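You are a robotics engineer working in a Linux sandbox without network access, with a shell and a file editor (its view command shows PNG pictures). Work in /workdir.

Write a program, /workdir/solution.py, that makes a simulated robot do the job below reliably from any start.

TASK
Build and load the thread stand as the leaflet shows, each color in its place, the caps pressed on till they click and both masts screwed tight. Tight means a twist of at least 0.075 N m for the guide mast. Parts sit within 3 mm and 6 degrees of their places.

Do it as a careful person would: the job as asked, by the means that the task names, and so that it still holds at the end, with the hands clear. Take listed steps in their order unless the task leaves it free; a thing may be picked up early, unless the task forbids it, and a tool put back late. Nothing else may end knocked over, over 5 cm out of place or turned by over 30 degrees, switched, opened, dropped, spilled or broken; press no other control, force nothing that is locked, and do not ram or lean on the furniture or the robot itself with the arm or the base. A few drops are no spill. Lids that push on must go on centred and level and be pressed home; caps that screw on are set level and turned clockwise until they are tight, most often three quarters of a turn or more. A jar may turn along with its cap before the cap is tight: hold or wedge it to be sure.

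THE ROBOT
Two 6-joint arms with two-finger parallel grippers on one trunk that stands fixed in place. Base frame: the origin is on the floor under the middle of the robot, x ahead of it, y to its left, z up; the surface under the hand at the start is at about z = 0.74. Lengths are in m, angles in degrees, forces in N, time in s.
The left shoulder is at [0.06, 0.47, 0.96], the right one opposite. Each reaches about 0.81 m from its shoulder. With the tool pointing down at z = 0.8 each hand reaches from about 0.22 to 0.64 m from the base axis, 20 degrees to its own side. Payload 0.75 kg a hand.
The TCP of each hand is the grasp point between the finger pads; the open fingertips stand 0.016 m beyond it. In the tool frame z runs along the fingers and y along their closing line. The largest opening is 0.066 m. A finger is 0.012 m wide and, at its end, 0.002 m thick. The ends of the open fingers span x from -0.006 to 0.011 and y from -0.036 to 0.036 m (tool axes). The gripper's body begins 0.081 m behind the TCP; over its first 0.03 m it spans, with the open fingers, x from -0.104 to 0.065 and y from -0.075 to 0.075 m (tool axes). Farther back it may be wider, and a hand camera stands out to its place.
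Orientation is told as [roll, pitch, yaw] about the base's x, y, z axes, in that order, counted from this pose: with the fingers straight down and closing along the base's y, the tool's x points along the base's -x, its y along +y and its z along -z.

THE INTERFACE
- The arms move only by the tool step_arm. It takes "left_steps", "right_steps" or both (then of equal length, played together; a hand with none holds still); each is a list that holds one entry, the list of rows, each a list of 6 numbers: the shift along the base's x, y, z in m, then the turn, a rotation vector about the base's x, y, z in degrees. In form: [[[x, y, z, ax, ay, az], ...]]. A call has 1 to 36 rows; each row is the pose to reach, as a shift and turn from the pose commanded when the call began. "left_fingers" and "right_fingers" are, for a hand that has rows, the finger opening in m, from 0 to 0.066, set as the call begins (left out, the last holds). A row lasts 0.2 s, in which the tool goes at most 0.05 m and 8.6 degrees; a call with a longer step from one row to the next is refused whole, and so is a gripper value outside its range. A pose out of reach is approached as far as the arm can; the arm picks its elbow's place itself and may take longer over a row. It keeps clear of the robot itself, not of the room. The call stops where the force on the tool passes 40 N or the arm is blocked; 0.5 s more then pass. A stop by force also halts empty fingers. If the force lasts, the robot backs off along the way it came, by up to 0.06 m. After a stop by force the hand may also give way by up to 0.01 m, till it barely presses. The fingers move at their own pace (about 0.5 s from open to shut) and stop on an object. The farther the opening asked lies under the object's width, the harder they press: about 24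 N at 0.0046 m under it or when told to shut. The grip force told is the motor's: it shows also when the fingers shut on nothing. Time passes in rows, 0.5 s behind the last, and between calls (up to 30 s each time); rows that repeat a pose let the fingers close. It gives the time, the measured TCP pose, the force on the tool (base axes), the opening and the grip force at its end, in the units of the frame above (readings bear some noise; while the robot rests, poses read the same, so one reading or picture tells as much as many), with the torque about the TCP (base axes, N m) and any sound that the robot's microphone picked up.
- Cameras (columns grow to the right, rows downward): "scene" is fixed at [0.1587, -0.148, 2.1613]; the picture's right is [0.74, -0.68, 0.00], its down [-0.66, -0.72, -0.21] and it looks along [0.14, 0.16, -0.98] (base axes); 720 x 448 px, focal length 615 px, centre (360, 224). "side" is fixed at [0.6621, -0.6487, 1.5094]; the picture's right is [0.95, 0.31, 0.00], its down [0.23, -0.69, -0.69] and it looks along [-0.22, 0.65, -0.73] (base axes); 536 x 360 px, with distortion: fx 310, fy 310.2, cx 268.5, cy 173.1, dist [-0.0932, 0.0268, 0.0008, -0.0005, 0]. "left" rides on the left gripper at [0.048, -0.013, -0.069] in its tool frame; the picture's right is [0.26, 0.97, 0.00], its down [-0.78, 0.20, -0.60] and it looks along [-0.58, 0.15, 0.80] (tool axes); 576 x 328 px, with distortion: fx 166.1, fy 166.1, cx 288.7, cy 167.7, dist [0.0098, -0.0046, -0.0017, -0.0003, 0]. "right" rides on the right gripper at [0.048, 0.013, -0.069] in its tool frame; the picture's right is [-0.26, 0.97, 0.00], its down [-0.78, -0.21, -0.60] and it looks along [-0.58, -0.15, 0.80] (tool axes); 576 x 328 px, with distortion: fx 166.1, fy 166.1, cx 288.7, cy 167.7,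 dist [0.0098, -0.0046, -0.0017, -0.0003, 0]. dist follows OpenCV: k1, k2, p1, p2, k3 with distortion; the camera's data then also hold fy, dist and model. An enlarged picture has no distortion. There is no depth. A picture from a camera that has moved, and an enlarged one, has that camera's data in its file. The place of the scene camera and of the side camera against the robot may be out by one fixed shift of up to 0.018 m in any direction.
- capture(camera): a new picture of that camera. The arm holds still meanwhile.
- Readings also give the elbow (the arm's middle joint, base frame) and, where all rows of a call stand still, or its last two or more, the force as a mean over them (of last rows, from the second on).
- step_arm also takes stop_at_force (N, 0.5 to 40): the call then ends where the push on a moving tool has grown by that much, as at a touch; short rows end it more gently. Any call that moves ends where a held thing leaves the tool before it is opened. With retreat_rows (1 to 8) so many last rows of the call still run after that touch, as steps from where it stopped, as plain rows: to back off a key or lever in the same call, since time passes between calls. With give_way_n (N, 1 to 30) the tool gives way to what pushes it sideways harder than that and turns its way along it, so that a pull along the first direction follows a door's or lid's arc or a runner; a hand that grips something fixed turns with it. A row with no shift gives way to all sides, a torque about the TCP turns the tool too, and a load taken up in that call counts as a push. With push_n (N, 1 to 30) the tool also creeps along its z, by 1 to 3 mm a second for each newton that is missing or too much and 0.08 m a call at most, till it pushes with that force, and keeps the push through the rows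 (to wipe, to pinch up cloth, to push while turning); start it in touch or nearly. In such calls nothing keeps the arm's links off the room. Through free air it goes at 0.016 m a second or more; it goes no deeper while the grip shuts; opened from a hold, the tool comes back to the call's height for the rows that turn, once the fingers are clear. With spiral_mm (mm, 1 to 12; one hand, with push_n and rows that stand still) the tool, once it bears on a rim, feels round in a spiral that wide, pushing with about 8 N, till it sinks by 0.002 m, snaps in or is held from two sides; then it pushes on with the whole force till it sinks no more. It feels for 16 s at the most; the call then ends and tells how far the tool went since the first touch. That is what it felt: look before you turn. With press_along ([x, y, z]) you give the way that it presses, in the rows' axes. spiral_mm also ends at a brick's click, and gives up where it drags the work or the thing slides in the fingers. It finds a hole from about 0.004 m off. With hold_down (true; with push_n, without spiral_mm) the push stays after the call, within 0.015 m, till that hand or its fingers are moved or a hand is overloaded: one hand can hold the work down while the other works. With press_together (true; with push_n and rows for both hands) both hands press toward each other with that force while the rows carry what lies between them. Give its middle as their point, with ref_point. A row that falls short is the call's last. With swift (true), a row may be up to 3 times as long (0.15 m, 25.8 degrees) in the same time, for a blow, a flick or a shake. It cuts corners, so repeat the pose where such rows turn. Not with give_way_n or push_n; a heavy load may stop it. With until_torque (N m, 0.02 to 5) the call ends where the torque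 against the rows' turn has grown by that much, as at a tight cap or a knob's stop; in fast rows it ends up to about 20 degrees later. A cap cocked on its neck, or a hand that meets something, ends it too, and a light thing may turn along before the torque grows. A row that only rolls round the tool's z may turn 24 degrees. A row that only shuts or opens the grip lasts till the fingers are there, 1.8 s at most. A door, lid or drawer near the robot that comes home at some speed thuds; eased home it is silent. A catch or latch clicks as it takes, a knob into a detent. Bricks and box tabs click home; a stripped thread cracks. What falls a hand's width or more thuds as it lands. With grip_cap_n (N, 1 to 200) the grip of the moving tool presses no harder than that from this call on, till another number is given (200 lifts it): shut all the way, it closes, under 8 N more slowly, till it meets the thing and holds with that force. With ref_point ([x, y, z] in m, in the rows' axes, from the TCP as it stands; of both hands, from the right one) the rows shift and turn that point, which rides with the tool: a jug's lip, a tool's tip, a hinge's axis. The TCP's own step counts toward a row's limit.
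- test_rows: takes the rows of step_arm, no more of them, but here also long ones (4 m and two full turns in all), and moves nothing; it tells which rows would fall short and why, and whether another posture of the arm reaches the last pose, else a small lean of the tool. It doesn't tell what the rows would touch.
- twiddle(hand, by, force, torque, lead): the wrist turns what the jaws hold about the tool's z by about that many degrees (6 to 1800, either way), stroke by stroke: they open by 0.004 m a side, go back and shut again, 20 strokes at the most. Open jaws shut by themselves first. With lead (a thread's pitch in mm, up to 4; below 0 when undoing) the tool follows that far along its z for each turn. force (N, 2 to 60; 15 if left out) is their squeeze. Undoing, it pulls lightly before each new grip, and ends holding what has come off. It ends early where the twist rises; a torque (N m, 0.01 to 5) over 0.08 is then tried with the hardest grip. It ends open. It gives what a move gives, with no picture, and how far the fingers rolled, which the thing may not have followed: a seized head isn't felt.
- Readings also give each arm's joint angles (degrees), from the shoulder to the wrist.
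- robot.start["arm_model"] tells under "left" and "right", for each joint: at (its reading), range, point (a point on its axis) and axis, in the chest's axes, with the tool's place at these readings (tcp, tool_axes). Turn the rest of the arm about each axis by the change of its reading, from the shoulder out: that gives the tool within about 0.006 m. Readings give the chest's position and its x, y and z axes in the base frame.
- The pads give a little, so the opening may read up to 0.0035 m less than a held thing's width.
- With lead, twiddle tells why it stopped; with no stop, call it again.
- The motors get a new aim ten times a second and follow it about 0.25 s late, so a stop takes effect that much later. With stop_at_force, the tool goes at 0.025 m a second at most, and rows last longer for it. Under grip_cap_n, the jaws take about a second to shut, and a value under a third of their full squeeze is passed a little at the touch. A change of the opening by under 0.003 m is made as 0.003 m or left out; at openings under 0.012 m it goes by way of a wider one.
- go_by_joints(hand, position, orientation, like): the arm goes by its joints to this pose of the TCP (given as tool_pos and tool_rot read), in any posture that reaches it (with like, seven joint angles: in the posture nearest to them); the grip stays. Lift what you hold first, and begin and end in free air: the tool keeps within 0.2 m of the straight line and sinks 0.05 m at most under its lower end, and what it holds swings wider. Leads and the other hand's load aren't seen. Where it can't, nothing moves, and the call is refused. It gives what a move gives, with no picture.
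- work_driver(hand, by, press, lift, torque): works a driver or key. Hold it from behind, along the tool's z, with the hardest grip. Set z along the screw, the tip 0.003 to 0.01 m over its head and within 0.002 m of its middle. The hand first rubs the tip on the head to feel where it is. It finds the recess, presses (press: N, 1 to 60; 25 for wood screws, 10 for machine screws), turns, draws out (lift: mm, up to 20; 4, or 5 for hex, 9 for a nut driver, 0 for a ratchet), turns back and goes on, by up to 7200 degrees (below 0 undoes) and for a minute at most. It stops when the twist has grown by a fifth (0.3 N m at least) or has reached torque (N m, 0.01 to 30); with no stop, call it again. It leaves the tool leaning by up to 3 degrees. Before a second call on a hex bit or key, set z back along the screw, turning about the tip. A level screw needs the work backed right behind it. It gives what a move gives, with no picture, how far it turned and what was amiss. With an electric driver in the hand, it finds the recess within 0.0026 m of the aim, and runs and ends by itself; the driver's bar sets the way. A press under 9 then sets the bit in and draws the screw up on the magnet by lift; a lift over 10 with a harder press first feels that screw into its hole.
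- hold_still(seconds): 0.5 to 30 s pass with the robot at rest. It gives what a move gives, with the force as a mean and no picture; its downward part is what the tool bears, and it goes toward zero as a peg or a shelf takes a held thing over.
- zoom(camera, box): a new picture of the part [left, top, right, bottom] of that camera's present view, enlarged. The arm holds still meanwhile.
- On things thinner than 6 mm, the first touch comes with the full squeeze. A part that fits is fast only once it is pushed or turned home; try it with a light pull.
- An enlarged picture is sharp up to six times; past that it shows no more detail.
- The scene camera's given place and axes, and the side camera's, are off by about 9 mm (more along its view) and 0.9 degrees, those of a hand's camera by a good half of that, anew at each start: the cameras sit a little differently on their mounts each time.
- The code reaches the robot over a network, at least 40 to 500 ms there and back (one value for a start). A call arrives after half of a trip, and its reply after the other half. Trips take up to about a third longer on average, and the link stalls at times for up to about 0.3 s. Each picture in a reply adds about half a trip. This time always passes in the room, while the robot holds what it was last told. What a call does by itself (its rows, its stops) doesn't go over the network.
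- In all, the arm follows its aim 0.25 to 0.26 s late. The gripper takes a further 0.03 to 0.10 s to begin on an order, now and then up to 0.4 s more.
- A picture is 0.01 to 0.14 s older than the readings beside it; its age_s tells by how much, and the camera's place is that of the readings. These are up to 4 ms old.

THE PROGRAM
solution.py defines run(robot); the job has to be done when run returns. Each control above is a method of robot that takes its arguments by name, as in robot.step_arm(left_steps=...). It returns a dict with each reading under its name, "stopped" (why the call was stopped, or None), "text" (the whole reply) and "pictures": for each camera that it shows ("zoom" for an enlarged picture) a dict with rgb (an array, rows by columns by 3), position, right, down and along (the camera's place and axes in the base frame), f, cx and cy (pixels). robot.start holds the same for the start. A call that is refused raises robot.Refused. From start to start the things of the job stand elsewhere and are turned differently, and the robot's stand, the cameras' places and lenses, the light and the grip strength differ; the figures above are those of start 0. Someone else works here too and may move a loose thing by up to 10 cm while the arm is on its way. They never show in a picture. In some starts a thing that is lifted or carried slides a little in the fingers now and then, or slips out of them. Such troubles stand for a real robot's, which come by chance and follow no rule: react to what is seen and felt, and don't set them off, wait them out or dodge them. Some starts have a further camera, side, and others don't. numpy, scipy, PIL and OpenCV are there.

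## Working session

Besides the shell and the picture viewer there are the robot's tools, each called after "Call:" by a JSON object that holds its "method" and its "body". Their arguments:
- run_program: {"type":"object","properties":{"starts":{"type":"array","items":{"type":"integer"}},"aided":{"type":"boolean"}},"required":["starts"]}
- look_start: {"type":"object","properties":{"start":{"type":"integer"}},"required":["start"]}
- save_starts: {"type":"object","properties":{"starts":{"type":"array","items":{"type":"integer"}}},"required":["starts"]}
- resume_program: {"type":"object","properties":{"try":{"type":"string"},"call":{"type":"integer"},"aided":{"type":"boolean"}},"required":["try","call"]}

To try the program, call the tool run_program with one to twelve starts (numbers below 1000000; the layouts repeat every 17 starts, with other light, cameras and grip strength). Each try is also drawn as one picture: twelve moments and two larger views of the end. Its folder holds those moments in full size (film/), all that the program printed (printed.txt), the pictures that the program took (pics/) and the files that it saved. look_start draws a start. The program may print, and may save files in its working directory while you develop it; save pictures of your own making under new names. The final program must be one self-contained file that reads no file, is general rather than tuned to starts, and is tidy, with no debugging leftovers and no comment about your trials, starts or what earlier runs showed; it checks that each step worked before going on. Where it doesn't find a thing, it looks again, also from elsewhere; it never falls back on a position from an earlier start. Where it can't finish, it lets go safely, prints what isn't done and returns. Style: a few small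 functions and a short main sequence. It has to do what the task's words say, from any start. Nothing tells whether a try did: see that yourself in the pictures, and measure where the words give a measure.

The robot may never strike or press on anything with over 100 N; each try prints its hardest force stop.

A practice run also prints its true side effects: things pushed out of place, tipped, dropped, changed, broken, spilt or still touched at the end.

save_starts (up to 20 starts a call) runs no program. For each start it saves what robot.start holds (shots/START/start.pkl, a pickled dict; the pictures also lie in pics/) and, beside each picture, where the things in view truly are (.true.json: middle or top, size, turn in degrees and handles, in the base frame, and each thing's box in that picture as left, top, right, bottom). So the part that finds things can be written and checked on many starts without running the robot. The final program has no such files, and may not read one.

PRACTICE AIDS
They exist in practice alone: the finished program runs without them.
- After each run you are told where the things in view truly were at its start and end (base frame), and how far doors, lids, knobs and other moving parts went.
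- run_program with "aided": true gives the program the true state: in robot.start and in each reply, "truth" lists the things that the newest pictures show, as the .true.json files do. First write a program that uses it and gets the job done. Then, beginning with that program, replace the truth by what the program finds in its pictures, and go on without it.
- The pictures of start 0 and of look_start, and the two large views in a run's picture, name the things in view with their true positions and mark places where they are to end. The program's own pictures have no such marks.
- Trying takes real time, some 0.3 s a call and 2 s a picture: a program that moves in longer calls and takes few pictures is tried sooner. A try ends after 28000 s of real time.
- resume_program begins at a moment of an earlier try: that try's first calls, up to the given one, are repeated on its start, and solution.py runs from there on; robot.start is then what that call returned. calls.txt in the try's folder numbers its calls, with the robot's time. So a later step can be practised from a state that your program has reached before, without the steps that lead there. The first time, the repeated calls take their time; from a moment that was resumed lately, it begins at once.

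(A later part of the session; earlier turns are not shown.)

```bash
cd /workdir; cat src/60_robot* src/65_motion* src/66_survey*
```

```text
# ---------------------------------------------------------------- driving the robot

PLAY = np.array([0.17, 1.1, 0.4, 0.2, 0.25, 0.2]) * DEG   # friction holds a joint this far either side of its rest
STIFFNESS = np.array([43, 265, 227, 10, 60, 10])          # N m per radian
SAG = np.array([0, -1.2, -0.35, 0, -0.1, 0]) * DEG        # the mean of command minus reading


class Rig:
    """The robot together with the estimate of its world."""

    def __init__(self, robot):
        self.robot, start = robot, robot.start
        self.lens = {name: start['pictures'][name] for name in ('scene', 'left', 'right')}
        self.world = World(camera_pose(self.lens['scene']))
        self.slack, self.sounds = {hand: np.zeros(6) for hand in SIDE}, ''
        self.take(start)
        for hand in SIDE:
            self.world.mount[hand] = inv(forward(hand, self.world.q[hand])) @ camera_pose(self.lens[hand])

    def take(self, reply):
        """Takes in the readings of a reply."""
        self.reading = reply
        self.sounds += str(reply.get('heard', ''))
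        for hand, side in SIDE.items():
            R = Rotation.from_euler('xyz', reply[hand + '_tool_rot'], degrees=True).as_matrix() @ DOWN
            coarse = np.delete(reply[hand + '_joint angles'], 2) * DEG * [-side, 1, 1, -side, 1, -side]
            self.world.moved(hand, polish(hand, frame(reply[hand + '_tool_pos'], R), coarse))
            self.world.width[hand] = reply[hand + '_width']
        return reply

    def call(self, tool, **arguments):
        try:
            return self.take(getattr(self.robot, tool)(**arguments))
        except self.robot.Refused as refusal:
            raise Failed(f'{tool} was refused: {refusal}')

    def drive(self, hand, path, width=None, pace=1.0, touching=False, **options):
        """Moves through joint readings, with the commands led by what friction will hold back."""
        world, commands = self.world, []
        at, slack = world.q[hand], self.slack[hand]
        before = at + SAG + slack
        for q in path:
            lead = np.where(abs(q - at) > 0.01 * DEG, np.sign(q - at) * PLAY, np.clip(slack, -PLAY, PLAY))
            first, last = at + SAG + slack, q + SAG + lead
            if abs(lead - slack).max() > 0.3 * DEG and abs(q - at).max() < 6 * DEG:
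                commands += list(np.linspace(first, at + SAG + lead, 1 + row_count(hand, first, at + SAG + lead, 1))[1:])
                first = commands[-1]
            commands += list(np.linspace(first, last, 1 + row_count(hand, first, last, pace))[1:])
            at, slack = q, lead
        commands.append(commands[-1])
        if width is not None:
            options[hand + '_fingers'] = float(width)
        for i in range(0, len(commands), 36):
            rows = [row(forward(hand, before), forward(hand, c)) for c in commands[i:i + 36]]
            reply = self.call('step_arm', **{hand + '_steps': [rows]}, **options)
            before = commands[i:i + 36][-1]
            lag = before - SAG - world.q[hand]
            trace('drive', hand, lag, at - world.q[hand], reply)  # DEV
            if reply['stopped'] or ('out of reach' in reply['text'] and abs(lag).max() > 4 * DEG):
                self.slack[hand] = -SAG
                raise Failed(f"the {hand} hand was stopped: {reply['stopped'] or 'out of reach'}")
        self.slack[hand] = lag if touching else slack + 0.4 * (lag - slack)
        return reply

    def swing(self, hand, q):
        """Takes the wrist through lying straight: by the joints, which is safer, or else in rows."""
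        side, T = SIDE[hand], forward(hand, q + SAG)
        try:
            reply = self.call('go_by_joints', hand=hand, position=T[:3, 3].tolist(),
                              orientation=Rotation.from_matrix(T[:3, :3] @ DOWN).as_euler('xyz', degrees=True).tolist(),
                              like=np.insert(q / DEG * [-side, 1, 1, -side, 1, -side], 2, 0).tolist())
        except Failed as e:
            trace('refused', fmt(self.world.q[hand] / DEG), fmt(q / DEG), e)  # DEV
            reply = self.drive(hand, [q])
        self.slack[hand] = q - self.world.q[hand]
        trace('swung', hand, fmt(self.slack[hand] / DEG))  # DEV
        if reply['stopped']:
            raise Failed(f'the {hand} wrist could not be turned over')

    def fingers(self, hand, width):
        """Sets the opening and gives the one that is reached."""
        self.call('step_arm', **{hand + '_steps': [[[0.0] * 6] * 3], hand + '_fingers': float(width)})
        return self.world.width[hand]

    def picture(self, camera, points=None, margin=0.0):
        """An enlarged picture around points of the world, or the whole view."""
        lens, world = self.lens[camera], self.world
        size = np.array(lens['rgb'].shape[1::-1])
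        middle, half = size / 2, size / 2
        if points is not None:
            seen = put(inv(world.camera(camera)), points)
            depth = np.maximum(seen[:, 2:], 0.02)
            uv = np.array([lens['cx'], lens['cy']]) + lens['f'] * seen[:, :2] / depth
            low = np.clip((uv - lens['f'] * margin / depth).min(0), 0, size)
            high = np.clip((uv + lens['f'] * margin / depth).max(0), 0, size)
            half = size / 2 * np.clip(((high - low) / size).max(), 1 / 6, 1)
            middle = np.clip((low + high) / 2, half, size - half)
        corners = [int(round(v)) for v in np.r_[middle - half, middle + half]]
        return view_of(camera, self.robot.zoom(camera=camera, box=corners)['pictures']['zoom'])


def polish(hand, T, q):
    """The joints near q that give the pose T as read, which is finer than the angles as read."""
    scale = np.r_[[1 / (0.05 * MM)] * 3, [1 / (0.03 * DEG)] * 3]
    for _ in range(2):
        off, J = jacobian(lambda q: scale * untwist(inv(T) @ forward(hand, q)), q)
        q = q - np.linalg.solve(J.T @ J + np.eye(6) / DEG ** 2, J.T @ off)
    return q


def row(origin, T):
    turned = Rotation.from_matrix(T[:3, :3] @ origin[:3, :3].T).as_rotvec(degrees=True)
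    return [float(v) for v in np.r_[T[:3, 3] - origin[:3, 3], turned]]


def row_count(hand, a, b, pace):
    poses = [forward(hand, q) for q in np.linspace(a, b, 7)]
    steps = np.array([untwist(inv(p) @ n) for p, n in zip(poses, poses[1:])]) * 6
    most = max(norm(steps[:, :3], axis=1).max() / 0.045, norm(steps[:, 3:], axis=1).max() / (8 * DEG),
               abs(b - a).max() / (14 * DEG))
    return int(most / pace) + 1



# ---------------------------------------------------------------- moving without touching anything

PLATFORM = Shape(box(-400, 185, -620, 620, 760, 855),
                 *[Lathe([(120, 850), (85, 950), (85, 1050)], at=(60, 470 * side, 0)) for side in SIDE.values()])
HOVER = 45 * MM


def parked(hand):
    return np.array([-90 * SIDE[hand], -35, 130, 0, 85, 0]) * DEG


def obstacles(world, skip=None, others=()):
    """Shape, middle and inverse pose of all that stands about, and of other shapes in their poses."""
    found = [(t.shape, world.pose(t)) for t in world.things if t.carrier not in SIDE and t is not skip]
    return [(shape, put(pose, shape.middle), inv(pose)) for shape, pose in [*found, *others, (PLATFORM, np.eye(4))]]


def arm_points(world, hand, q, body):
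    """Points of the forearm and of the body that the tool carries."""
    elbow, wrist, tool = links(hand, q, world.x[world.arm[hand]])
    axis = np.linspace(wrist, (wrist + elbow) / 2, 8)
    return np.vstack([put(tool, body), *(axis + 0.035 * way for way in np.r_[np.eye(3), -np.eye(3)])])


def clearance(points, things):
    """How far the points stay from the table and the things, up to 4 cm."""
    least, low, high = min(0.04, points[:, 2].min() - TABLE + 2 * MM), points.min(0), points.max(0)
    for shape, middle, back in things:
        if least > 0 and norm(middle - np.clip(middle, low, high)) < shape.radius + least:
            local = put(back, points)
            near = (abs(local - shape.middle) < shape.half + least).all(1)
            if near.any():
                least = min(least, shape.distance(local[near]).min())
    return least


def line(world, hand, q, T, step=10 * MM):
    """Joint readings along the straight way from the readings q to the tool pose T."""
    start = forward(hand, q, world.x[world.arm[hand]])
    way, path = untwist(inv(start) @ T), [q]
    count = int(max(norm(way[:3]) / step, norm(way[3:]) / (3 * DEG))) + 1
    for i in range(count):
        path.append(world.joints(hand, start @ twist(way * (i + 1) / count), path[-1]))
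    return path[1:]


def glide(rig, hand, T, **options):
    return rig.drive(hand, line(rig.world, hand, rig.world.q[hand], T), **options)


def rise(rig, hand, height, **options):
    return glide(rig, hand, raised(rig.world.tool(hand), height), **options)


def lifted(world, hand, q, top):
    """Joint readings on a way up to the height top: straight as far as the joints allow, else by the shoulder alone."""
    path, tool = [q], lambda q: forward(hand, q, world.x[world.arm[hand]])
    for step in np.diff([*np.arange(tool(q)[2, 3], top - 1 * MM, 0.02), top]):
        last = path[-1]
        q = world.joints(hand, raised(tool(last), step), last)
        straight = joint_room(q) > min(0, joint_room(last)) and abs(q - last).max() < 10 * DEG
        path.append(q if straight else last - [0, step / 0.6, 0, 0, 0, 0])
    return path


def corners_between(a, b):
    """The corners of a way from the joint readings a to b on which the wrist, if it has to turn over, does so alone."""
    if a[4] * b[4] >= 0:
        return [a, b]
    straight, bend = a + (b - a) * a[4] / (a[4] - b[4]), np.eye(6)[4] * np.sign(a[4]) * 11 * DEG
    return [a, straight + bend, straight - bend, b]


def travel(rig, hand, goal, width=None):
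    """Goes to the joint readings goal, over the top of whatever stands in the way."""
    world, routes = rig.world, []
    things, ends = obstacles(world), (world.q[hand], goal)
    body = np.vstack([world.hand_shape(hand).points] +
                     [put(world.own(t), t.shape.points) for t in world.things if t.carrier == hand])
    for top in np.arange(min(forward(hand, q, world.x[world.arm[hand]])[2, 3] for q in ends), 1.25, 0.03):
        out, back = [lifted(world, hand, q, top) for q in ends]
        corners = corners_between(out[-1], back[-1])
        across = np.vstack([np.linspace(a, b, 2 + int(abs(b - a).max() / (3 * DEG))) for a, b in zip(corners, corners[1:])])
        routes.append((min(clearance(arm_points(world, hand, q, body), things) for q in across), out, corners, back))
        if routes[-1][0] > 0.03:
            break
    least, out, corners, back = max(routes, key=lambda route: route[0])
    if least < 0.01:
        raise Failed(f'there is no free way for the {hand} hand')
    if len(corners) > 2:
        rig.drive(hand, out + corners[1:2])
        rig.swing(hand, corners[2])
        out = []
    rig.drive(hand, out + back[::-1], width)


def park(rig, hand):
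    if abs(rig.world.q[hand] - parked(hand)).max() > 10 * DEG:
        travel(rig, hand, parked(hand))


def reach(rig, hand, T, height, width=None):
    """Brings the hand to a height over the tool pose T, with the other one out of the way."""
    park(rig, OTHER[hand])
    travel(rig, hand, lifted(rig.world, hand, rig.world.joints(hand, T), T[2, 3] + height)[-1], width)

# ---------------------------------------------------------------- finding things from above

CELL, CELLS, CORNER = 2 * MM, (380, 720), np.array([0.2, -0.72])
# For each kind, in the order in which they are sought: how many lie on the table, how their colour stands out,
# and the least score that counts as finding one.
Sought = namedtuple('Sought', 'count cue least')
SOUGHT = {'base': Sought(1, 'large', 0.92), 'leaflet': Sought(1, 'large', 0.9), 'guide': Sought(1, 'pale', 1.05),
          'block': Sought(1, None, 0.8), 'cap': Sought(2, 'orange', 1.0), 'cone': Sought(3, 'odd', 0.92),
          'seat': Sought(3, 'pale', 0.95), 'reel': Sought(2, 'pale', 0.95), 'mast': Sought(2, 'pale', 0.88),
          'bobbin': Sought(1, 'pale', 1.0), 'cone pin': Sought(0, 'odd', 0.95), 'spool pin': Sought(0, 'odd', 0.95)}


def mosaic(rig, camera):
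    """A camera's whole view at three times its resolution."""
    lens = rig.lens[camera]
    whole = {key: 3 * lens[key] for key in ('f', 'cx', 'cy')}
    height, width = lens['rgb'].shape[:2]
    rgb = np.zeros((3 * height, 3 * width, 3), np.uint8)
    for i, j in np.ndindex(3, 3):
        corners = [max(i * width // 3 - 2, 0), max(j * height // 3 - 2, 0),
                   min((i + 1) * width // 3 + 2, width), min((j + 1) * height // 3 + 2, height)]
        tile = rig.robot.zoom(camera=camera, box=corners)['pictures']['zoom']
        k = whole['f'] / tile['f']
        M = np.array([[k, 0, whole['cx'] - 0.5 - k * (tile['cx'] - 0.5)], [0, k, whole['cy'] - 0.5 - k * (tile['cy'] - 0.5)]])
        cv2.warpAffine(tile['rgb'], M, rgb.shape[1::-1], rgb, borderMode=cv2.BORDER_TRANSPARENT)
    return view_of(camera, {**whole, 'rgb': rgb})


def resting(kind, known=None):
    """The poses in which a thing may rest on the table, with its middle over the origin.

    One that was known in a pose before may have fallen since, or else has about kept its way.
    """
    shape, floor = SHAPES[kind], TABLE + (kind == 'guide') * REST_TOP * MM / (1 if known is None else 2)
    span, step = {'leaflet': 40, 'guide': 90}.get(kind, 180) * DEG, 4 * MM / shape.radius
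    yaws = np.arange(-span, span, step)
    if kind in ROUND:
        lying = min((about(1, a * DEG) for a in np.arange(90, 135, 0.5)),
                    key=lambda R: R[2] @ shape.middle - (shape.points @ R[2]).min())
        ways = [np.eye(3)] * ('pin' not in kind and (kind != 'mast' or known is not None))
        ways += [about(2, yaw) @ lying for yaw in yaws if kind == 'mast' or known is not None]
    elif known is None or kind == 'guide':
        ways = [about(2, yaw) for yaw in yaws]
    else:
        ways = [about(2, yaw_of(known) + yaw) for yaw in yaws if abs(yaw) < 50 * DEG]
    return [frame([*-(R @ shape.middle)[:2], floor - (shape.points @ R[2]).min()], R) for R in ways]


class Scan:
    """Slides the shapes of things over the table, as one view shows it."""

    def __init__(self, view, world):
        self.world = world
        self.view = View(view.camera, cv2.pyrDown(view.rgb), view.f / 2, view.centre / 2)
        hue = np.uint8(np.clip(self.view.hue() * 200 + 128, 1, 255))
        middle = self.sample(hue, TABLE)[75:250, 110:610]
        wood, around = np.median(middle[middle.all(2)], 0), np.dstack([cv2.medianBlur(h, 61) for h in cv2.split(hue)])
        change = hue - np.float32(around)
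        colours = {'large': norm(hue - wood, axis=2), 'odd': norm(change, axis=2), 'orange': change[..., 0]}
        self.cues = {name: np.uint8(np.clip(2 * strength, 0, 64)) for name, strength in colours.items()}
        self.cues['pale'] = cv2.subtract(self.cues['odd'], self.cues['orange'])
        self.cues.update(wood=64 - self.cues['large'], ground=64 - self.cues['odd'])
        tensor, axes = edge_tensor(self.view.lab, 1), self.back()[:2, :2]
        for way, a in enumerate(np.arange(12) * np.pi / 12):
            self.cues[way] = np.uint8(np.minimum(across(tensor, np.float32(unit(axes @ [-np.sin(a), np.cos(a)]))), 8) * 8)
        self.free = np.ones(hue.shape[:2], np.uint8)

    def back(self):
        return inv(self.world.camera(self.view.camera))

    def sample(self, image, height):
        """The image as it falls on the grid at this height."""
        K = np.c_[np.eye(3, 2) * self.view.f, np.r_[self.view.centre, 1]]
        H = K @ self.back()[:3] @ np.c_[[0, CELL, 0, 0], [CELL, 0, 0, 0], np.r_[CORNER, height, 1]]
        before = np.add.outer(np.arange(CELLS[0]) * H[2, 1], np.arange(CELLS[1]) * H[2, 0]) + H[2, 2] > 0
        return (cv2.warpPerspective(image, H, CELLS[::-1], flags=cv2.INTER_NEAREST | cv2.WARP_INVERSE_MAP).T * before.T).T

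    def cover(self, shape, pose):
        """Leaves out what a known thing accounts for."""
        for points in shape.surfaces:
            seen = put(self.back() @ pose, points)
            if (seen[:, 2] > 0.01).any():
                hull = cv2.convexHull(self.view.pixels(seen[seen[:, 2] > 0.01]).astype(np.int32))
                cv2.fillConvexPoly(self.free, hull, 0)
                cv2.polylines(self.free, [hull], True, 0, 2)

    def is_free(self, shape, pose):
        uv = self.view.pixels(put(self.back() @ pose, shape.points))
        u, v = uv[self.view.shows(uv)].astype(int).T
        return len(u) > 0 and self.free[v, u].mean() > 0.6

    def table(self):
        """Points of the table's top, well within its edges."""
        wood = cv2.morphologyEx(np.uint8(self.sample(self.cues['wood'], TABLE) > 26), cv2.MORPH_OPEN, np.ones((9, 9)))
        _, labels, stats, _ = cv2.connectedComponentsWithStats(wood)
        hull = cv2.convexHull(cv2.findNonZero(np.uint8(labels == 1 + stats[1:, 4].argmax())))
        inner = cv2.erode(cv2.fillConvexPoly(0 * wood, hull, 1), np.ones((41, 41)), borderValue=0)
        return np.insert(CORNER + np.argwhere(inner[::20, ::20]) * 20 * CELL, 2, TABLE, 1)

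    def candidates(self, kind, rests, count):
        """Merit and pose of the best few places for a thing that lies in one of the poses rests."""
        @lru_cache(80)
        def layer(cue, height):
            return np.uint16(self.sample(self.cues[cue] * (cue in ('wood', 'ground') or self.free), height))

        (nx, ny), best, which = CELLS, np.zeros(CELLS, np.uint16), np.zeros(CELLS, int)
        for i, rest in enumerate(rests):
            merit, tests = np.zeros_like(best), probes(kind, rest)
            for (x, y, z), cue in tests:
                dx, dy = round(x / CELL), round(y / CELL)
                merit[max(-dx, 0):nx - max(dx, 0), max(-dy, 0):ny - max(dy, 0)] += \
                    layer(cue, round(z / 0.008) * 0.008)[max(dx, 0):nx + min(dx, 0), max(dy, 0):ny + min(dy, 0)]
            np.putmask(which, merit > best, i)
            np.maximum(best, merit, best)
        peaks = np.argwhere((best == cv2.dilate(best, np.ones((13, 13)))) & (best > 0))
        peaks = peaks[np.argsort(best[tuple(peaks.T)])[::-1][:count]]
        return [(best[i, j] / len(tests) / 64, frame([*CORNER + np.array([i, j]) * CELL, 0]) @ rests[which[i, j]])
                for i, j in peaks]


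def probes(kind, rest):
    """Points of a thing in this pose, each with what shows there from above: an edge's way, the thing or the ground."""
    shape, cue = SHAPES[kind], SOUGHT[kind].cue
    some = lambda rows, count: np.random.default_rng(0).choice(rows[rows[:, 2] < TABLE + 0.1], count)
    points, tangents = shape.edges(put(inv(rest), 9 * UP), 3 * MM)
    points, tangents = put(rest, points), tangents @ rest[:3, :3].T
    ways = np.round(np.arctan2(tangents[:, 1], tangents[:, 0]) / np.pi * 12) % 12
    tests = [(p[:3], p[3]) for p in some(np.c_[points, ways], 70)]
    if cue:
        tests += [(p, cue) for p in some(put(rest, shape.points * ([0.6, 0.6, 1] if kind in ROUND else 1)), 40)]
    if kind in ('mast', 'leaflet', 'cone pin', 'spool pin'):
        beside = np.vstack([points + 5 * MM * np.cross(tangents, side * UP) for side in (1, -1)])
        beside = beside[shape.distance(put(inv(rest), beside)) > 4 * MM]
        tests += [(p, 'wood' if cue == 'large' else 'ground') for p in some(beside, 30)]
    return tests


def on_top(world, camera, shape, pose):
    """The pose, lifted along the line of sight if that meets the base before the table."""
    base, middle = world.all('base')[0], put(pose, shape.middle)
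    way = world.camera(camera)[:3, 3] - middle
    way *= BASE_TOP * MM / way[2]
    over = not world.is_lost(base) and (abs(put(inv(world.pose(base)), middle + way)[:2]) < base.shape.half[:2]).all()
    return frame(way * over) @ pose


def sweep(world, view):
    """Seeks the lost things in the view, the plainest first."""
    scan, first = Scan(view, world), world.table is None
    for hand in SIDE:
        scan.cover(world.hand_shape(hand), world.tool(hand))
    for thing in world.things:
        if not world.is_lost(thing) and thing.kind != 'base':
            scan.cover(thing.shape, world.pose(thing))
    for margin in (0.24, 0.12, 0):
        for kind in dict.fromkeys(t.kind for t in world.lost()):
            seekers, shape, fits = [t for t in world.lost() if t.kind == kind], SHAPES[kind], []
            for merit, pose in scan.candidates(kind, resting(kind, None if first else seekers[0].pose), 2 * len(seekers) + 3):
                pose = on_top(world, view.camera, shape, pose)
                near = covariance(spread(3, 20 if kind == 'base' else 3, 1, 1.5), inv(pose) @ frame(put(pose, shape.middle)))
                part = view.around(put(scan.back() @ pose, shape.points))
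                x, _, share, _ = fit(part, shape, scan.back() @ pose, near, world.hiders(view.camera))
                shift = put(pose @ twist(x), shape.middle) - put(pose, shape.middle)
                fits.append((merit + share / 2, frame(shift * [1, 1, 0]) @ pose, near, part))
            trace('scan', kind, '|' + ','.join('%.0f' % (100 * f[0]) for f in fits))  # DEV
            for score, pose, near, part in sorted(fits, key=lambda f: -f[0]):
                if seekers and score > SOUGHT[kind].least + margin and scan.is_free(shape, pose):
                    thing = min(seekers, key=lambda t: norm((t.pose - pose)[:2, 3]))
                    seekers.remove(thing)
                    level = kind not in ('mast', 'guide') if first else kind in ('base', 'block', 'leaflet')
                    world.reset(thing, pose)
                    world.loosen(thing, world.doubt(thing, spread(100, 0.2, 0.1, 20) if level else spread(100, 5, 2, 20)))
                    world.see(part, thing, 0, near=near)
                    scan.cover(shape, world.pose(thing))
    if first:
        world.table = put(scan.back(), scan.table())
```

```bash
cd /workdir; cat src/68_look* src/70_plan*
```

```text
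# ---------------------------------------------------------------- looking

HUES = {'cone': {'red': (0.8, 0.6), 'yellow': (0, 1), 'blue': (0.2, -1)}, 'reel': {'green': (-0.6, 0.8), 'pink': (0.9, 0.4)}}


def points_of(world, *things):
    return np.vstack([put(world.pose(t), t.shape.points) for t in things])


def slips(world, thing):
    """How a thing may have moved unseen: a little in a hand or in its place, or else along the table."""
    if thing.carrier in SIDE:
        tool = world.tool(thing.carrier)
        return (world.doubt(thing, spread(0.1, 1.5, 0)) +
                world.doubt(thing, np.r_[0.7 * MM, 0, 0.7 * MM, 0, 1 * DEG, 0], put(tool, PAD), tool))
    if thing.carrier:
        return world.doubt(thing, spread(0.5, 2, 1.5))
    upright = thing.kind in ROUND and thing.pose[2, 2] > 0.7
    return world.doubt(thing, spread(4, 0.2, 0.1, 0.01 if upright else 1.5), put(world.pose(thing), thing.shape.middle))


def slides(world, thing, pushed):
    """The moves that a held thing may have made: down between the fingers, and round their closing line.

    Only one that was pushed may have gone up; only such a one, or a mast by its weight, may have swung.
    """
    pose, pad = world.pose(thing), world.tool(thing.carrier) @ frame(PAD)
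    down = (pad[:3, 1] * pad[2, 1] - UP) * MM
    swing = 60 if thing.kind == 'mast' else 15 * pushed
    return [inv(pose) @ pad @ frame(R=about(1, angle * DEG)) @ inv(pad) @ frame(down * drop) @ pose
            for drop in np.arange(-12 * pushed, 29, 2) for angle in np.arange(-swing, swing + 1, 3)]


def turn_round(world, view, thing):
    """Settles which way round a thing lies that looks much the same both ways."""
    middle = frame(put(world.pose(thing), thing.shape.middle))
    move = inv(world.pose(thing)) @ middle @ frame(R=about(2, np.pi)) @ inv(middle) @ world.pose(thing)
    world.rethink(view, thing, [move], 4 * slips(world, thing), 1.03)


def find(world, view, thing, still=False, pushed=False):
    """Whether the thing shows where it should, or where it may have slipped to; None if too much of it is hidden."""
    least = 0.35 if thing.kind in SHINY or thing.carrier in SIDE else 0.52
    if thing.carrier in SIDE and view.camera in SIDE:
        world.rethink(view, thing, slides(world, thing, pushed), slips(world, thing), 1.25)
    if any(world.see(view, thing, least, size ** 2 * slips(world, thing)) for size in ([0] if still else [1] if thing.carrier else [1, 2.5])):
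        return True
    return None if world.is_hidden(view, thing) else False


def look(rig, camera, things, points=None, margin=12 * MM, still=None, pushed=False):
    """Takes a picture of the things, or of these points, and tells for each thing whether it was found."""
    view = rig.picture(camera, points_of(rig.world, *things) if points is None else points, margin)
    return [find(rig.world, view, thing, thing is still, pushed) for thing in things]


def overlook(rig, hand, point, swing=0.0):
    """Brings the hand's camera to where it has the point before it, if it can from the side swing."""
    world = rig.world
    for share, tilt, height in product((1, 0.5, 0), (25, 35, 10, 45, 55, -5), (0.14, 0.2, 0.26)):
        R = leaning(bearing(hand, point) + share * swing, tilt * DEG)
        T = frame(point + R[:, 2] * height / R[2, 2], R)
        q = world.joints(hand, T)
        if joint_room(q) > 4 * DEG and clearance(arm_points(world, hand, q, hand_shape(OPEN).points), obstacles(world)) > 0.03:
            return reach(rig, hand, T, 0, OPEN)
    raise Failed(f'the {hand} camera finds no place to look from')


def free_hand(world, point):
    """The empty hand that is nearest to the point."""
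    return min(SIDE.keys() - {t.carrier for t in world.things}, key=lambda hand: norm(SHOULDER[hand] - point))


def visit(rig, thing):
    """Looks at a thing from nearby, from other sides if need be; gives the view in which it was found, if any."""
    world = rig.world
    point = put(world.pose(thing), thing.shape.middle) - thing.shape.half.min() * UP
    hand = free_hand(world, point)
    for swing in (0, 50, -50):
        overlook(rig, hand, point, swing * DEG)
        view = rig.picture(hand, points_of(world, thing), 25 * MM)
        if find(world, view, thing):
            return view


def survey(rig):
    """Sees from above which things have left their places, and seeks them and all other lost things."""
    world = rig.world
    for hand in SIDE:
        park(rig, hand)
    view = mosaic(rig, 'scene')
    for thing in world.things:
        if not thing.carrier and thing.kind not in ('rests', 'leaflet') and not world.is_lost(thing):
            if not find(world, view.around(put(inv(world.camera('scene')), points_of(world, thing))), thing):
                world.lose(thing)
    sweep(world, view)


def search(rig, thing):
    """Seeks a lost thing with the hands' cameras: where it last was, then all over the table."""
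    world = rig.world
    for spot in [thing.pose[:2, 3], *product((0.4, 0.6), (-0.35, -0.1, 0.1, 0.35))]:
        point = np.r_[spot, TABLE + 0.06]
        if world.is_lost(thing):
            with suppress(Failed):
                overlook(rig, free_hand(world, point), point)
                sweep(world, mosaic(rig, free_hand(world, point)))
    if world.is_lost(thing):
        raise Failed(f'the {thing} was not found')


def locate(rig, thing):
    """Gives a view of the thing from nearby. If it doesn't show where it should, it is sought from above, then closely."""
    for attempt in range(4):
        search(rig, thing)
        view = visit(rig, thing)
        if view:
            return view
        rig.world.lose(thing)
        if attempt == 0:
            survey(rig)
    raise Failed(f'the {thing} was not found')


def calibrate(rig, hand):
    """Learns the errors of an arm and its camera from views of its fingers and of the base."""
    world, tips_seen, views = rig.world, False, 0
    base = world.all('base')[0]
    for swing in (0, 50, -45, 20, -20, 60):
        overlook(rig, hand, put(world.pose(base), base.shape.middle) + [0, 0.05 * SIDE[hand], 0], SIDE[hand] * swing * DEG)
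        tips = finger_edges(world.width[hand])
        tips_seen = tips_seen or world.observe(rig.picture(hand, put(world.tool(hand), tips.points), 12 * MM), tips, hand, (), 0.6)
        if look(rig, hand, [base], margin=40 * MM)[0]:
            views += 1
        else:
            locate(rig, base)
        if tips_seen and views >= 3:
            return
    raise Failed(f'the {hand} camera does not find its fingers or the base')


def hue_of(rig, thing):
    """The colour of the thread on the side of a cone or reel."""
    world, view = rig.world, locate(rig, thing)
    C = inv(world.camera(view.camera)) @ world.pose(thing)
    side = thing.shape.points[abs(thing.shape.points[:, 2] - 25 * MM) < 15 * MM]
    uv = view.pixels(put(C, side[~thing.shape.hides(inv(C)[:3, 3], side, -1 * MM)]))
    return np.median(view.hue()[tuple(uv[view.shows(uv)].astype(int).T[::-1])], 0)


def tell_colours(rig, kind):
    """Gives the cones or reels the names of their colours."""
    things = rig.world.all(kind)
    hues = [unit(hue_of(rig, thing)) for thing in things]
    trace('hue', kind, np.array(hues).ravel())  # DEV
    names = max(permutations(HUES[kind]), key=lambda order: sum(map(np.dot, hues, map(HUES[kind].get, order))))
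    for thing, name in zip(things, names):
        thing.colour = name


# ---------------------------------------------------------------- choosing hands, grips and stops

PAD = np.array([4, 0, 9]) * MM
# For each kind: the height at which it is best gripped, its width there, and the opening that passes over it, in mm.
GRIPS = {'cone pin': (66, 8, 24), 'spool pin': (52, 8, 24), 'seat': (21, 20.5, 38), 'cone': (48, 35, 54),
         'reel': (36, 31.5, 50), 'cap': (12, 17, 32), 'bobbin': (10, 20.8, 36), 'mast': (105, 14, 32), 'guide': (7.5, 22, 36)}

# A way to hold a thing: its cost so far, its further cost at the goal, the tool's pose in the thing's frame before
# and after the closing fingers have squared the thing, and the tool's poses in the room for taking and putting it.
Hold = namedtuple('Hold', 'cost fitting hand grip squared tools')


class Site:
    """Where a thing goes: at xy of the host, or of the room, down from the height entry to seat, in mm.

    It is let go the height short over its seat.
    """

    def __init__(self, host, xy, entry, seat, short=0, resting=np.eye(4)):
        self.host, self.xy, self.resting = host, xy, resting
        self.seat, self.depth, self.short = seat * MM, (entry - seat) * MM, short * MM

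    def pose(self, world, height=0.0):
        """The pose of a thing that is at this height over its seat."""
        host = world.pose(self.host)
        point = put(host, np.r_[np.multiply(self.xy, MM), self.seat + height])
        return frame(point, about(2, yaw_of(host))) @ self.resting


def grip_pose(point, R, depth=0):
    """The tool's pose in the frame of a thing that it holds at this point."""
    return frame(np.array(point) * MM, R) @ frame(-PAD - depth * MM * UP)


@lru_cache(None)
def grips(kind, lying):
    """All the holds for a thing of this kind."""
    shape, height = SHAPES[kind], GRIPS[kind][0]
    if kind == 'guide':
        found = [(abs(roll) / 10 + abs(skew) / 3, (s / 60) ** 2, [0, s, height], leaning(90 * DEG, tilt * DEG), 1,
                  about(1, roll * DEG) @ about(2, skew * DEG))
                 for s in (0, -35, -65, -115, -132) for tilt in (0, 15, 30, 40, 47, 53)
                 for roll in (0, 10, -10, 20, -20, 28, -28) for skew in (0, 7, -7, 14, -14, 20, -20)]
    elif lying:
        found = [(abs(share - 0.4) * 3 + depth / 3 + abs(skew) / 4, np.inf,
                  [0, 0, share * shape.middle[2] * 2 / MM], leaning(0, tilt * DEG), depth, about(0, skew * DEG))
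                 for share in (0.25, 0.4, 0.55, 0.7) for tilt in (-75, -60, -52, -45, 65, 75, 90, 105, 120, 130, 138)
                 for depth in (0, 3.5) for skew in (0, 25, -25)]
    else:
        found = [(0, ((tilt - 25) / 15 if kind == 'mast' else (tilt - 35) / 35) ** 2, [0, 0, height], leaning(0, tilt * DEG), 0, np.eye(3))
                 for tilt in (0, 8, 15, 25, 35, 43, 50, 57, 65, 75)]
    palm = Shape(*PALM).points
    return [Hold(cost, fitting, hand, grip_pose(point, slant @ R, depth), grip_pose(point, R, depth), ())
            for cost, fitting, point, R, depth, slant in found
            if shape.distance(put(grip_pose(point, R, depth), palm)).min() > 3 * MM for hand in SIDE]


@lru_cache(None)
def spins(count):
    return np.array([frame(R=about(2, a)) for a in np.arange(count) * 2 * np.pi / count])


def strains(world, hand, tools, height):
    """How awkward each tool pose is for the arm that comes down to it from this height."""
    low = world.joints(hand, tools)
    high = world.joints(hand, raised(tools, height), low)
    room = np.minimum(joint_room(low), joint_room(high)) * (low[:, 4] * high[:, 4] > 0)
    return np.where(room > 0, (8 * DEG / (room + 2 * DEG)) ** 2 + 0.15 * (low[:, 3] ** 2 + low[:, 5] ** 2), np.inf)


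class Planner:
    """Finds the holds with which a thing can be taken and put."""

    def __init__(self, world, thing, to_come=()):
        self.world, self.thing, self.things = world, thing, obstacles(world, thing, others=to_come)
        self.body = hand_shape(GRIPS[thing.kind][2] * MM).points
        self.turns = spins(48 if thing.kind in ROUND else 2)

    def crowding(self, hand, T, height):
        """How tight the way down to the tool pose is."""
        points = arm_points(self.world, hand, self.world.joints(hand, T), self.body)
        if clearance(points, self.things) < 1.5 * MM:
            return np.inf
        gap = min(clearance(points + z * UP, self.things) for z in (10 * MM, height / 2, height))
        return (8 * MM / gap) ** 2 if gap > 2.5 * MM else np.inf

    def easiest(self, holds, pose, height=HOVER, count=1):
        """The cheapest of the holds for coming down from a height to the thing's pose, or to one that looks the same."""
        poses, queue, found = pose @ self.turns, [], {}
        for hand in {hold.hand for hold in holds}:
            own = [n for n, hold in enumerate(holds) if hold.hand == hand]
            tools = (poses @ np.array([holds[n].grip for n in own])[:, None]).reshape(-1, 4, 4)
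            costs = np.repeat([holds[n].cost for n in own], len(poses)) + 8 * tools[:, 2, 1] ** 2
            costs += strains(self.world, hand, tools, height)
            queue += [(costs[i], own[i // len(poses)], i % len(poses), False) for i in np.flatnonzero(costs < 40)]
        heapq.heapify(queue)
        while queue and len(found) < count and queue[0][0] < 40:
            cost, n, i, checked = heapq.heappop(queue)
            hold = holds[n]
            if checked:
                found.setdefault(n, hold._replace(cost=cost, grip=hold.squared, tools=(*hold.tools, poses[i] @ hold.grip)))
            elif n not in found:
                heapq.heappush(queue, (cost + self.crowding(hold.hand, poses[i] @ hold.grip, height), n, i, True))
        return list(found.values())

    def fitting(self, holds, site, count=1):
        holds = [hold._replace(cost=hold.cost + hold.fitting) for hold in holds]
        return self.easiest(holds, site.pose(self.world, site.short), site.depth + HOVER, count)

    def stops(self, site, lying):
        """Free sites where the thing may rest for a while, the nearest to its goal first."""
        world, kind, table = self.world, self.thing.kind, self.world.table_points()
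        if 'pin' in kind and not lying:
            found = [Site(world.all('base')[0], xy, BASE_TOP, PIN_FOOT) for xy in CONE_HOLES + SPOOL_HOLES]
        else:
            ways = [np.eye(4)] if kind in ROUND else spins(24)[:12]
            if lying:
                ways = [raised(pose, -TABLE) for pose in resting(kind, True)[1::12]]
            found = [Site(None, p[:2] / MM, TABLE / MM, TABLE / MM, 0, way) for way in ways for p in table
                     if p[0] < 0.62 and abs(p[1]) < 0.5]
        for stop in sorted(found, key=lambda s: norm((s.pose(world) - site.pose(world))[:2, 3])):
            points = put(stop.pose(world), self.thing.shape.points) + stop.depth * UP
            if (norm(points[::20, None, :2] - table[:, :2], axis=2).min(1).max() < 0.04 and
                    all(clearance(points + z * UP, self.things) > 25 * MM for z in (0.026, 0.06))):
                yield stop

    def detours(self, starts, ends, stops, best):
        """Legs to stops where one of the holds ends can take over, till none can be much cheaper than the best."""
        for n, stop in enumerate(stops if starts and ends else ()):
            if best < starts[0].cost + ends[0].cost + 4 + n / 30:
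                break
            pose, height = stop.pose(self.world), stop.depth + HOVER
            for onward in self.easiest(ends, pose, height):
                for hold in self.easiest(starts, pose, height):
                    best = min(best, hold.cost + onward.cost + 2)
                    yield hold.cost + onward.cost + 2, hold, stop

    def starts(self):
        """The hold in which the thing is, or the best ones to take it with."""
        thing, pose, grip = self.thing, self.world.pose(self.thing), inv(self.world.own(self.thing))
        if thing.carrier in SIDE:
            return [Hold(0, thing.fitting, thing.carrier, grip, grip, ())]
        return self.easiest(grips(thing.kind, pose[2, 2] < 0.7), pose, count=16)

    def next_leg(self, site, direct=False):
        """A hold and the site to take the thing to with it: the goal, or a stop from which other holds get there."""
        kind, pose, starts = self.thing.kind, self.world.pose(self.thing), self.starts()
        legs = [(hold.cost, hold, site) for hold in self.fitting(starts, site)]
        best = legs[0][0] if legs else np.inf
        if best > 7 and not direct:
            legs += self.detours(starts, self.fitting(grips(kind, False), site, 8), self.stops(site, False), best)
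        if not legs and pose[2, 2] < 0.7:
            raising = [hold for hold in grips(kind, True) if hold.grip[2, 2] < -0.1]
            legs += self.detours(starts, raising, self.stops(site, True), best)
        TR['why'] = len(starts)  # DEV
        if not legs:
            raise Failed(f'no hand can bring the {self.thing} to its place')
        return min(legs, key=lambda leg: leg[0])[1:]
```

```bash
cd /workdir; cat src/75_handle* src/77_fasten* src/80_job*
```

```text
# ---------------------------------------------------------------- taking and putting

def holds(rig, hand, thing):
    return 0.6 < (rig.world.width[hand] / MM + 1.3) / GRIPS[thing.kind][1] < 1.35


def grasp(rig, hand, thing):
    """Shuts the fingers on the thing, which squares it between them."""
    world = rig.world
    rig.fingers(hand, 0)
    trace('grip', thing, '%.1f' % (world.width[hand] / MM))  # DEV
    if not holds(rig, hand, thing):
        rig.fingers(hand, GRIPS[thing.kind][2] * MM)
        raise Failed(f'the fingers missed the {thing}')
    world.hand_over(thing, hand)
    tool, free = world.tool(hand), 2 if thing.kind in ROUND else 1
    world.loosen(thing, world.doubt(thing, np.r_[0.5 * MM, 4 * MM, 0.5 * MM, 8 * DEG, 0.7 * DEG, 8 * DEG], put(tool, PAD), tool))
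    point = put(inv(world.own(thing)), PAD) * (np.arange(3) >= free)
    world.insist(lambda x: np.r_[put(world.own(thing, x), point)[1], world.own(thing, x)[1, free:3]], [thing],
                 [0.3 * MM] + [1 * DEG] * (3 - free))


def take(rig, thing, hold):
    """Comes down on the thing, looking as it goes, and grips it."""
    world, hand = rig.world, hold.hand
    relative = inv(world.pose(thing)) @ hold.tools[0]
    above = points_of(world, thing)[:, 2].max() + 25 * MM - hold.tools[0][2, 3]
    reach(rig, hand, hold.tools[0], max(HOVER, above), GRIPS[thing.kind][2] * MM)
    for height in (15 * MM, 0):
        if not look(rig, hand, [thing])[0]:
            raise Failed(f'the {thing} is not where it was')
        glide(rig, hand, raised(world.pose(thing) @ relative, height))
    trace('at', fmt(untwist(inv(world.pose(thing) @ relative) @ world.tool(hand))[:3] / MM))  # DEV
    grasp(rig, hand, thing)
    thing.fitting = hold.fitting


def offset(world, thing, site):
    """Where the thing is against its seat."""
    return world.pose(thing)[:3, 3] - site.pose(world)[:3, 3]


def gap(world, thing, site):
    """How high the thing is over its seat; the guide, at its higher end."""
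    return offset(world, thing, site)[2] + (thing.kind == 'guide') * abs(world.pose(thing)[2, 1]) * MAST_STUDS[0][1] * MM


def sits(world, thing, site):
    return thing.carrier is site.host and norm(offset(world, thing, site)[:2]) < 3 * MM and gap(world, thing, site) < 2.5 * MM


def sight(rig, hand, thing, site):
    """Looks at the whole base, then closely at the thing, its site and what is there; tells if both were found."""
    world, host = rig.world, site.host
    if not host:
        return look(rig, hand, [thing])[0]
    base = host.carrier or host
    if thing.kind == 'guide':
        return any([all(look(rig, camera, [base, *world.all('mast'), thing])[::3]) for camera in (hand, 'scene')])
    stack = [host] + [t for t in world.things if t.carrier is host and t.done] if host.carrier else []
    around = site.pose(world, site.depth)[:3, 3] + 30 * MM * np.r_[np.eye(3)[:2], -np.eye(3)]
    found = look(rig, hand, [base]) + look(rig, hand, [base, *stack, thing], np.vstack([points_of(world, thing), around]), still=base)
    return any(found[:-1]) and found[-1]


def lower(rig, thing, hold, site):
    """Carries the thing to its site and lets it down into it, anew if it comes to stand on the rim."""
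    world, hand = rig.world, hold.hand
    turned = inv(site.pose(world, site.short)) @ hold.tools[-1] @ world.own(thing)
    aim = lambda height: site.pose(world, height) @ turned @ inv(world.own(thing))
    reach(rig, hand, aim(site.depth), HOVER - 5 * MM)
    if not sight(rig, hand, thing, site):
        raise Failed(f'the {thing} or its place is not where it was')
    for _ in range(6):
        for height in (10 * MM, 7 * MM, 4 * MM):
            glide(rig, hand, aim(site.depth + height))
            sight(rig, hand, thing, site)
            trace('over', fmt(offset(world, thing, site) / MM))  # DEV
            if norm(offset(world, thing, site)[:2]) < (1.5 * MM if site.host else 5 * MM):
                break
        glide(rig, hand, aim(max(site.depth - 14 * MM, site.short - 2 * MM)), touching=True, pace=0.2)
        trace('read', fmt(offset(world, thing, site) / MM), fmt(rig.reading[hand + '_ft_force']))  # DEV
        sight(rig, hand, thing, site)
        trace('seen', fmt(offset(world, thing, site) / MM), 'entry %.0f' % (site.depth / MM))  # DEV
        if gap(world, thing, site) < max(site.depth - 4 * MM, site.short + 2 * MM):
            break
        glide(rig, hand, aim(site.depth + 20 * MM))
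    else:
        raise Failed(f'the {thing} does not go in')
    if gap(world, thing, site) > site.short + 1.5 * MM:
        glide(rig, hand, aim(site.short - 2 * MM), touching=True, pace=0.2)
        trace('down', fmt(offset(world, thing, site) / MM), fmt(rig.reading[hand + '_ft_force']))  # DEV


def let_go(rig, hand, thing, site):
    """Opens the fingers, draws back and sees that the thing sits in its site."""
    world = rig.world
    world.hand_over(thing, site.host)
    rig.fingers(hand, GRIPS[thing.kind][2] * MM)
    if site.host:
        world.reset(thing, frame(np.r_[site.xy, 0] * MM + site.seat * UP, about(2, yaw_of(thing.pose))), site.host)
    world.loosen(thing, world.doubt(thing, spread(0.3, 0.4, 1 if 'pin' in thing.kind else 0.4) if site.host else spread(1.5, 1, 1)))
    rise(rig, hand, 30 * MM)
    seen = sight(rig, hand, thing, site)
    trace('left', thing, fmt(offset(world, thing, site) / MM), 'tilt', fmt(world.pose(thing)[:2, 2] / DEG))  # DEV
    if not seen or (site.host and not sits(world, thing, site)):
        raise Failed(f'the {thing} does not sit in its place')



# ---------------------------------------------------------------- pressing and screwing

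TIGHT, TURNS, SWING = 0.1, 5, 70 * DEG


def swing_round(rig, hand, mast, goal, **options):
    """Swings the tool round the mast toward this heading from the arm's bearing; gives the angle that it managed."""
    world, things = rig.world, obstacles(rig.world, mast)
    axis, start, path = frame(world.pose(mast)[:3, 3]), world.tool(hand), [world.q[hand]]
    room = lambda q: min(1, joint_room(q) / (4 * DEG),
                         clearance(arm_points(world, hand, q, world.hand_shape(hand).points), things) / (8 * MM))
    angle = (bearing(hand, axis[:3, 3]) + goal - yaw_of(start) + np.pi) % (2 * np.pi) - np.pi
    steps = 1 + int(abs(angle) / (7.5 * DEG))
    for share in np.arange(1, steps + 1) / steps:
        q = world.joints(hand, axis @ frame(R=about(2, share * angle)) @ inv(axis) @ start, path[-1])
        if room(q) < room(path[-1]) or abs(q - path[-1]).max() > 25 * DEG:
            break
        path.append(q)
    rig.drive(hand, path, **options)
    return abs(angle) * (len(path) - 1) / steps


def regrip(rig, hand, mast, site, tilt, heading, shut=True):
    """Lets go of the mast, swings to the heading, centres the fingers on it and shuts them."""
    world, (height, _, opening) = rig.world, GRIPS['mast']
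    rig.fingers(hand, opening * MM)
    swing_round(rig, hand, mast, heading)
    world.loosen(mast, world.doubt(mast, spread(0.1, 0.5, 0.3)))
    world.loosen(site.host, world.doubt(site.host, spread(1.5, 0, 0, 0.5), world.pose(mast)[:3, 3]))
    if not look(rig, hand, [site.host, mast], points_of(world, mast), 25 * MM)[1]:
        raise Failed('the mast is not on its stud')
    glide(rig, hand, frame(site.pose(world)[:3, 3]) @ grip_pose([0, 0, height], leaning(yaw_of(world.tool(hand)), tilt)))
    if shut:
        rig.fingers(hand, 0)
        if not holds(rig, hand, mast):
            raise Failed('the fingers missed the mast')


def twists(rig, hand, mast, site, tilt, shut):
    """The twists that the wrist feels on a short way clockwise round the mast."""
    regrip(rig, hand, mast, site, tilt, 20 * DEG, shut)
    for heading in np.arange(13, -16, -7) * DEG:
        swing_round(rig, hand, mast, heading, touching=shut)
        yield rig.reading[hand + '_torque'][2]


def screw(rig, hand, mast, site):
    """Turns the mast down its thread, and on till the fingers slip on it at a twist that is felt to be enough."""
    world = rig.world
    world.hand_over(mast, site.host)
    tilt = np.arccos(-world.tool(hand)[2, 2])
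    turned = swing_round(rig, hand, mast, -SWING, touching=True)
    for _ in range(40):
        regrip(rig, hand, mast, site, tilt, SWING)
        turned += swing_round(rig, hand, mast, -SWING, touching=True)
        trace('stroke', '%.0f' % (turned / DEG), 'gap', fmt(offset(world, mast, site) / MM), 'base', fmt(world.pose(site.host)[:2, 3] / MM))  # DEV
        if turned > TURNS * 2 * np.pi:
            gripping, free = [list(twists(rig, hand, mast, site, tilt, shut)) for shut in (True, False)]
            trace('twists', gripping, free, rig.reading['clock'])  # DEV
            if max(gripping) - np.mean(free) > TIGHT:
                return
    raise Failed('the mast does not get tight')


def click_on(rig, hand, cap, site):
    """Presses the cap harder and harder till it clicks.

    Each joint is bent as far as a force straight down would bend it, and what drifts all the same is taken back.
    """
    world, bias = rig.world, 0
    held, centred = world.own(cap)[:3, 3], frame(-offset(world, cap, site) * [1, 1, 0]) @ world.tool(hand)
    for force in np.arange(4, 32, 1.5):
        if 'snap' in rig.sounds or norm(rig.reading[hand + '_ft_force']) > 36:
            break
        q = world.joints(hand, raised(centred, world.pose(cap)[2, 3] - put(centred, held)[2]), world.q[hand])
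        slopes = jacobian(lambda q: put(forward(hand, q), held), q)[1]
        bias += 0.6 * (q - world.q[hand])
        rig.drive(hand, [q + bias - force * slopes[2] / STIFFNESS], touching=True, pace=0.2)
        trace('press', force, rig.sounds, fmt(offset(world, cap, site) / MM), fmt(untwist(world.tool(hand) @ inv(centred))[3:] / DEG), fmt(rig.reading[hand + '_ft_force']), np.round(rig.reading[hand + '_torque'], 2), 'bias', np.round(bias / DEG, 2), 'slack', np.round(rig.slack[hand] / DEG, 2))  # DEV
    rig.drive(hand, [world.q[hand]])
    world.hand_over(cap, site.host)
    if 'snap' not in rig.sounds:
        raise Failed('the cap does not click')



# ---------------------------------------------------------------- the job

def recover(rig, thing):
    """Draws the hands back and finds out where things are."""
    world = rig.world
    if thing.carrier in SIDE and rig.fingers(thing.carrier, 0) < 3 * MM:
        world.lose(thing)
    for hand in SIDE:
        if thing.carrier != hand and world.width[hand] < (GRIPS[thing.kind][2] - 3) * MM:
            rig.fingers(hand, GRIPS[thing.kind][2] * MM)
    survey(rig)
    locate(rig, thing.carrier if thing.carrier in world.all('block') else world.all('base')[0])
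    if thing.carrier not in SIDE:
        locate(rig, thing)


def advance(rig, thing, site, fasten):
    """Takes the thing up, or puts it in its site or at a stop on the way there. Tells whether it is done."""
    world = rig.world
    if site.host and sits(world, thing, site) and not fasten:
        return True
    engaged = fasten and thing.carrier is site.host and norm(offset(world, thing, site)[:2]) < 3 * MM
    hold, goal = Planner(world, thing).next_leg(site, engaged)
    trace('== leg', thing, hold.hand, 'cost %.1f' % hold.cost, 'goal' if goal is site else 'stop', 'held' if thing.carrier in SIDE else '', 't%.0f' % rig.reading['clock'])  # DEV
    if thing.carrier in SIDE:
        lower(rig, thing, hold, goal)
    else:
        take(rig, thing, hold)
        if not engaged:
            rise(rig, hold.hand, 35 * MM)
            look(rig, hold.hand, [thing])
            return False
    if fasten and goal is site:
        fasten(rig, hold.hand, thing, site)
    let_go(rig, hold.hand, thing, goal)
    return goal is site


def bring(rig, thing, site, fasten=None):
    """Gets the thing into its site, and tries again after a mishap."""
    rig.sounds, mishap = '', False
    for _ in range(16):
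        try:
            if mishap:
                recover(rig, thing)
            mishap = False
            if advance(rig, thing, site, fasten):
                return
        except Failed as trouble:
            print(f'Trying again, as {trouble}.')
            mishap = True
    raise Failed(f'the {thing} could not be put in its place')


def clear_way(rig, guide, site):
    """Lays the guide down elsewhere if the masts would bar the way to it."""
    world, every = rig.world, grips('guide', False)
    masts = [(Shape(Lathe([(15, 0), (15, 180)])), Site(site.host, xy, 0, BASE_TOP).pose(world)) for xy in MAST_STUDS]
    now, later = Planner(world, guide), Planner(world, guide, masts)
    if not later.easiest(every, world.pose(guide)):
        starts, ends = now.easiest(every, world.pose(guide), count=16), later.fitting(every, site, 8)
        legs = list(later.detours(starts, ends, later.stops(site, False), np.inf))
        if legs:
            bring(rig, guide, min(legs, key=lambda leg: leg[0])[2])


def prepare(rig):
    """Finds all things, learns the arms' errors and tells the colours."""
    world = rig.world
    for kind, sought in SOUGHT.items():
        for _ in range(sought.count):
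            world.add(kind, frame([0.5, 0, -9]))
    survey(rig)
    search(rig, world.all('base')[0])
    for hand in ('right', 'left'):
        calibrate(rig, hand)
    for thing in world.lost():
        if thing.kind != 'leaflet':
            locate(rig, thing)
    world.add('rests', world.pose(world.all('guide')[0]))
    for kind, holes in BLOCK_HOLES.items():
        for xy in holes:
            pin = world.add(kind, frame(np.r_[xy, 6] * MM), world.all('block')[0])
            world.loosen(pin, world.doubt(pin, spread(1, 0.5, 2)))
    for kind in HUES:
        tell_colours(rig, kind)


def fill(rig, kind, sites, colours=None, fasten=None):
    """Brings a thing of the kind to each site, beginning with the site that is farthest from where they lie."""
    world, placed = rig.world, {}
    middle = np.mean([world.pose(t)[:2, 3] for t in world.all(kind)], 0)
    for i in np.argsort([-norm(site.pose(world)[:2, 3] - middle) for site in sites]):
        choice = [t for t in world.all(kind) if not t.done and (not colours or t.colour == colours[i])]
        placed[i] = min(choice, key=lambda t: norm(offset(world, t, sites[i])))
        bring(rig, placed[i], sites[i], fasten)
        placed[i].done = True
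    return [placed[i] for i in range(len(sites))]


def build(rig):
    base = rig.world.all('base')[0]
    pins = fill(rig, 'cone pin', [Site(base, xy, BASE_TOP, PIN_FOOT) for xy in CONE_HOLES])
    fill(rig, 'seat', [Site(pin, (0, 0), 90, 13) for pin in pins])
    fill(rig, 'cone', [Site(pin, (0, 0), 90, 17) for pin in pins], ('red', 'yellow', 'blue'))
    pins = fill(rig, 'spool pin', [Site(base, xy, BASE_TOP, PIN_FOOT) for xy in SPOOL_HOLES])
    fill(rig, 'reel', [Site(pin, (0, 0), 76, 13) for pin in pins], ('green', 'pink'))
    fill(rig, 'cap', [Site(pin, (0, 0), 76, 65, 3) for pin in pins], fasten=click_on)
    fill(rig, 'bobbin', [Site(base, BOBBIN_STUD, 38, BASE_TOP, 8)])
    checkpoint(rig, 'masts')  # DEV
    top = Site(base, (35, 0), 195, 181)
    clear_way(rig, rig.world.all('guide')[0], top)
    fill(rig, 'mast', [Site(base, xy, 35, BASE_TOP, 5) for xy in MAST_STUDS], fasten=screw)
    checkpoint(rig, 'guide')  # DEV
    fill(rig, 'guide', [top])


def set_down(rig, thing):
    """Puts a held thing down at the nearest free stop."""
    planner, here = Planner(rig.world, thing), Site(None, rig.world.pose(thing)[:2, 3] / MM, 0, 0)
    for stop in chain(planner.stops(here, False), planner.stops(here, True)):
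        for hold in planner.fitting(planner.starts(), stop):
            lower(rig, thing, hold, stop)
            return let_go(rig, hold.hand, thing, stop)


def withdraw(rig):
    """Empties the hands and draws them back."""
    for thing in rig.world.things:
        if thing.carrier in SIDE:
            with suppress(Failed):
                set_down(rig, thing)
    for hand in SIDE:
        with suppress(Failed):
            park(rig, hand)


def run(robot):
    rig = Rig(robot)
    try:
        prepare(rig)
        build(rig)
    except Failed as trouble:
        undone = [str(t) for t in rig.world.things if t.kind in GRIPS and not t.done]
        print(f'Giving up, as {trouble}. Not in place: {", ".join(undone)}.')
    withdraw(rig)
```

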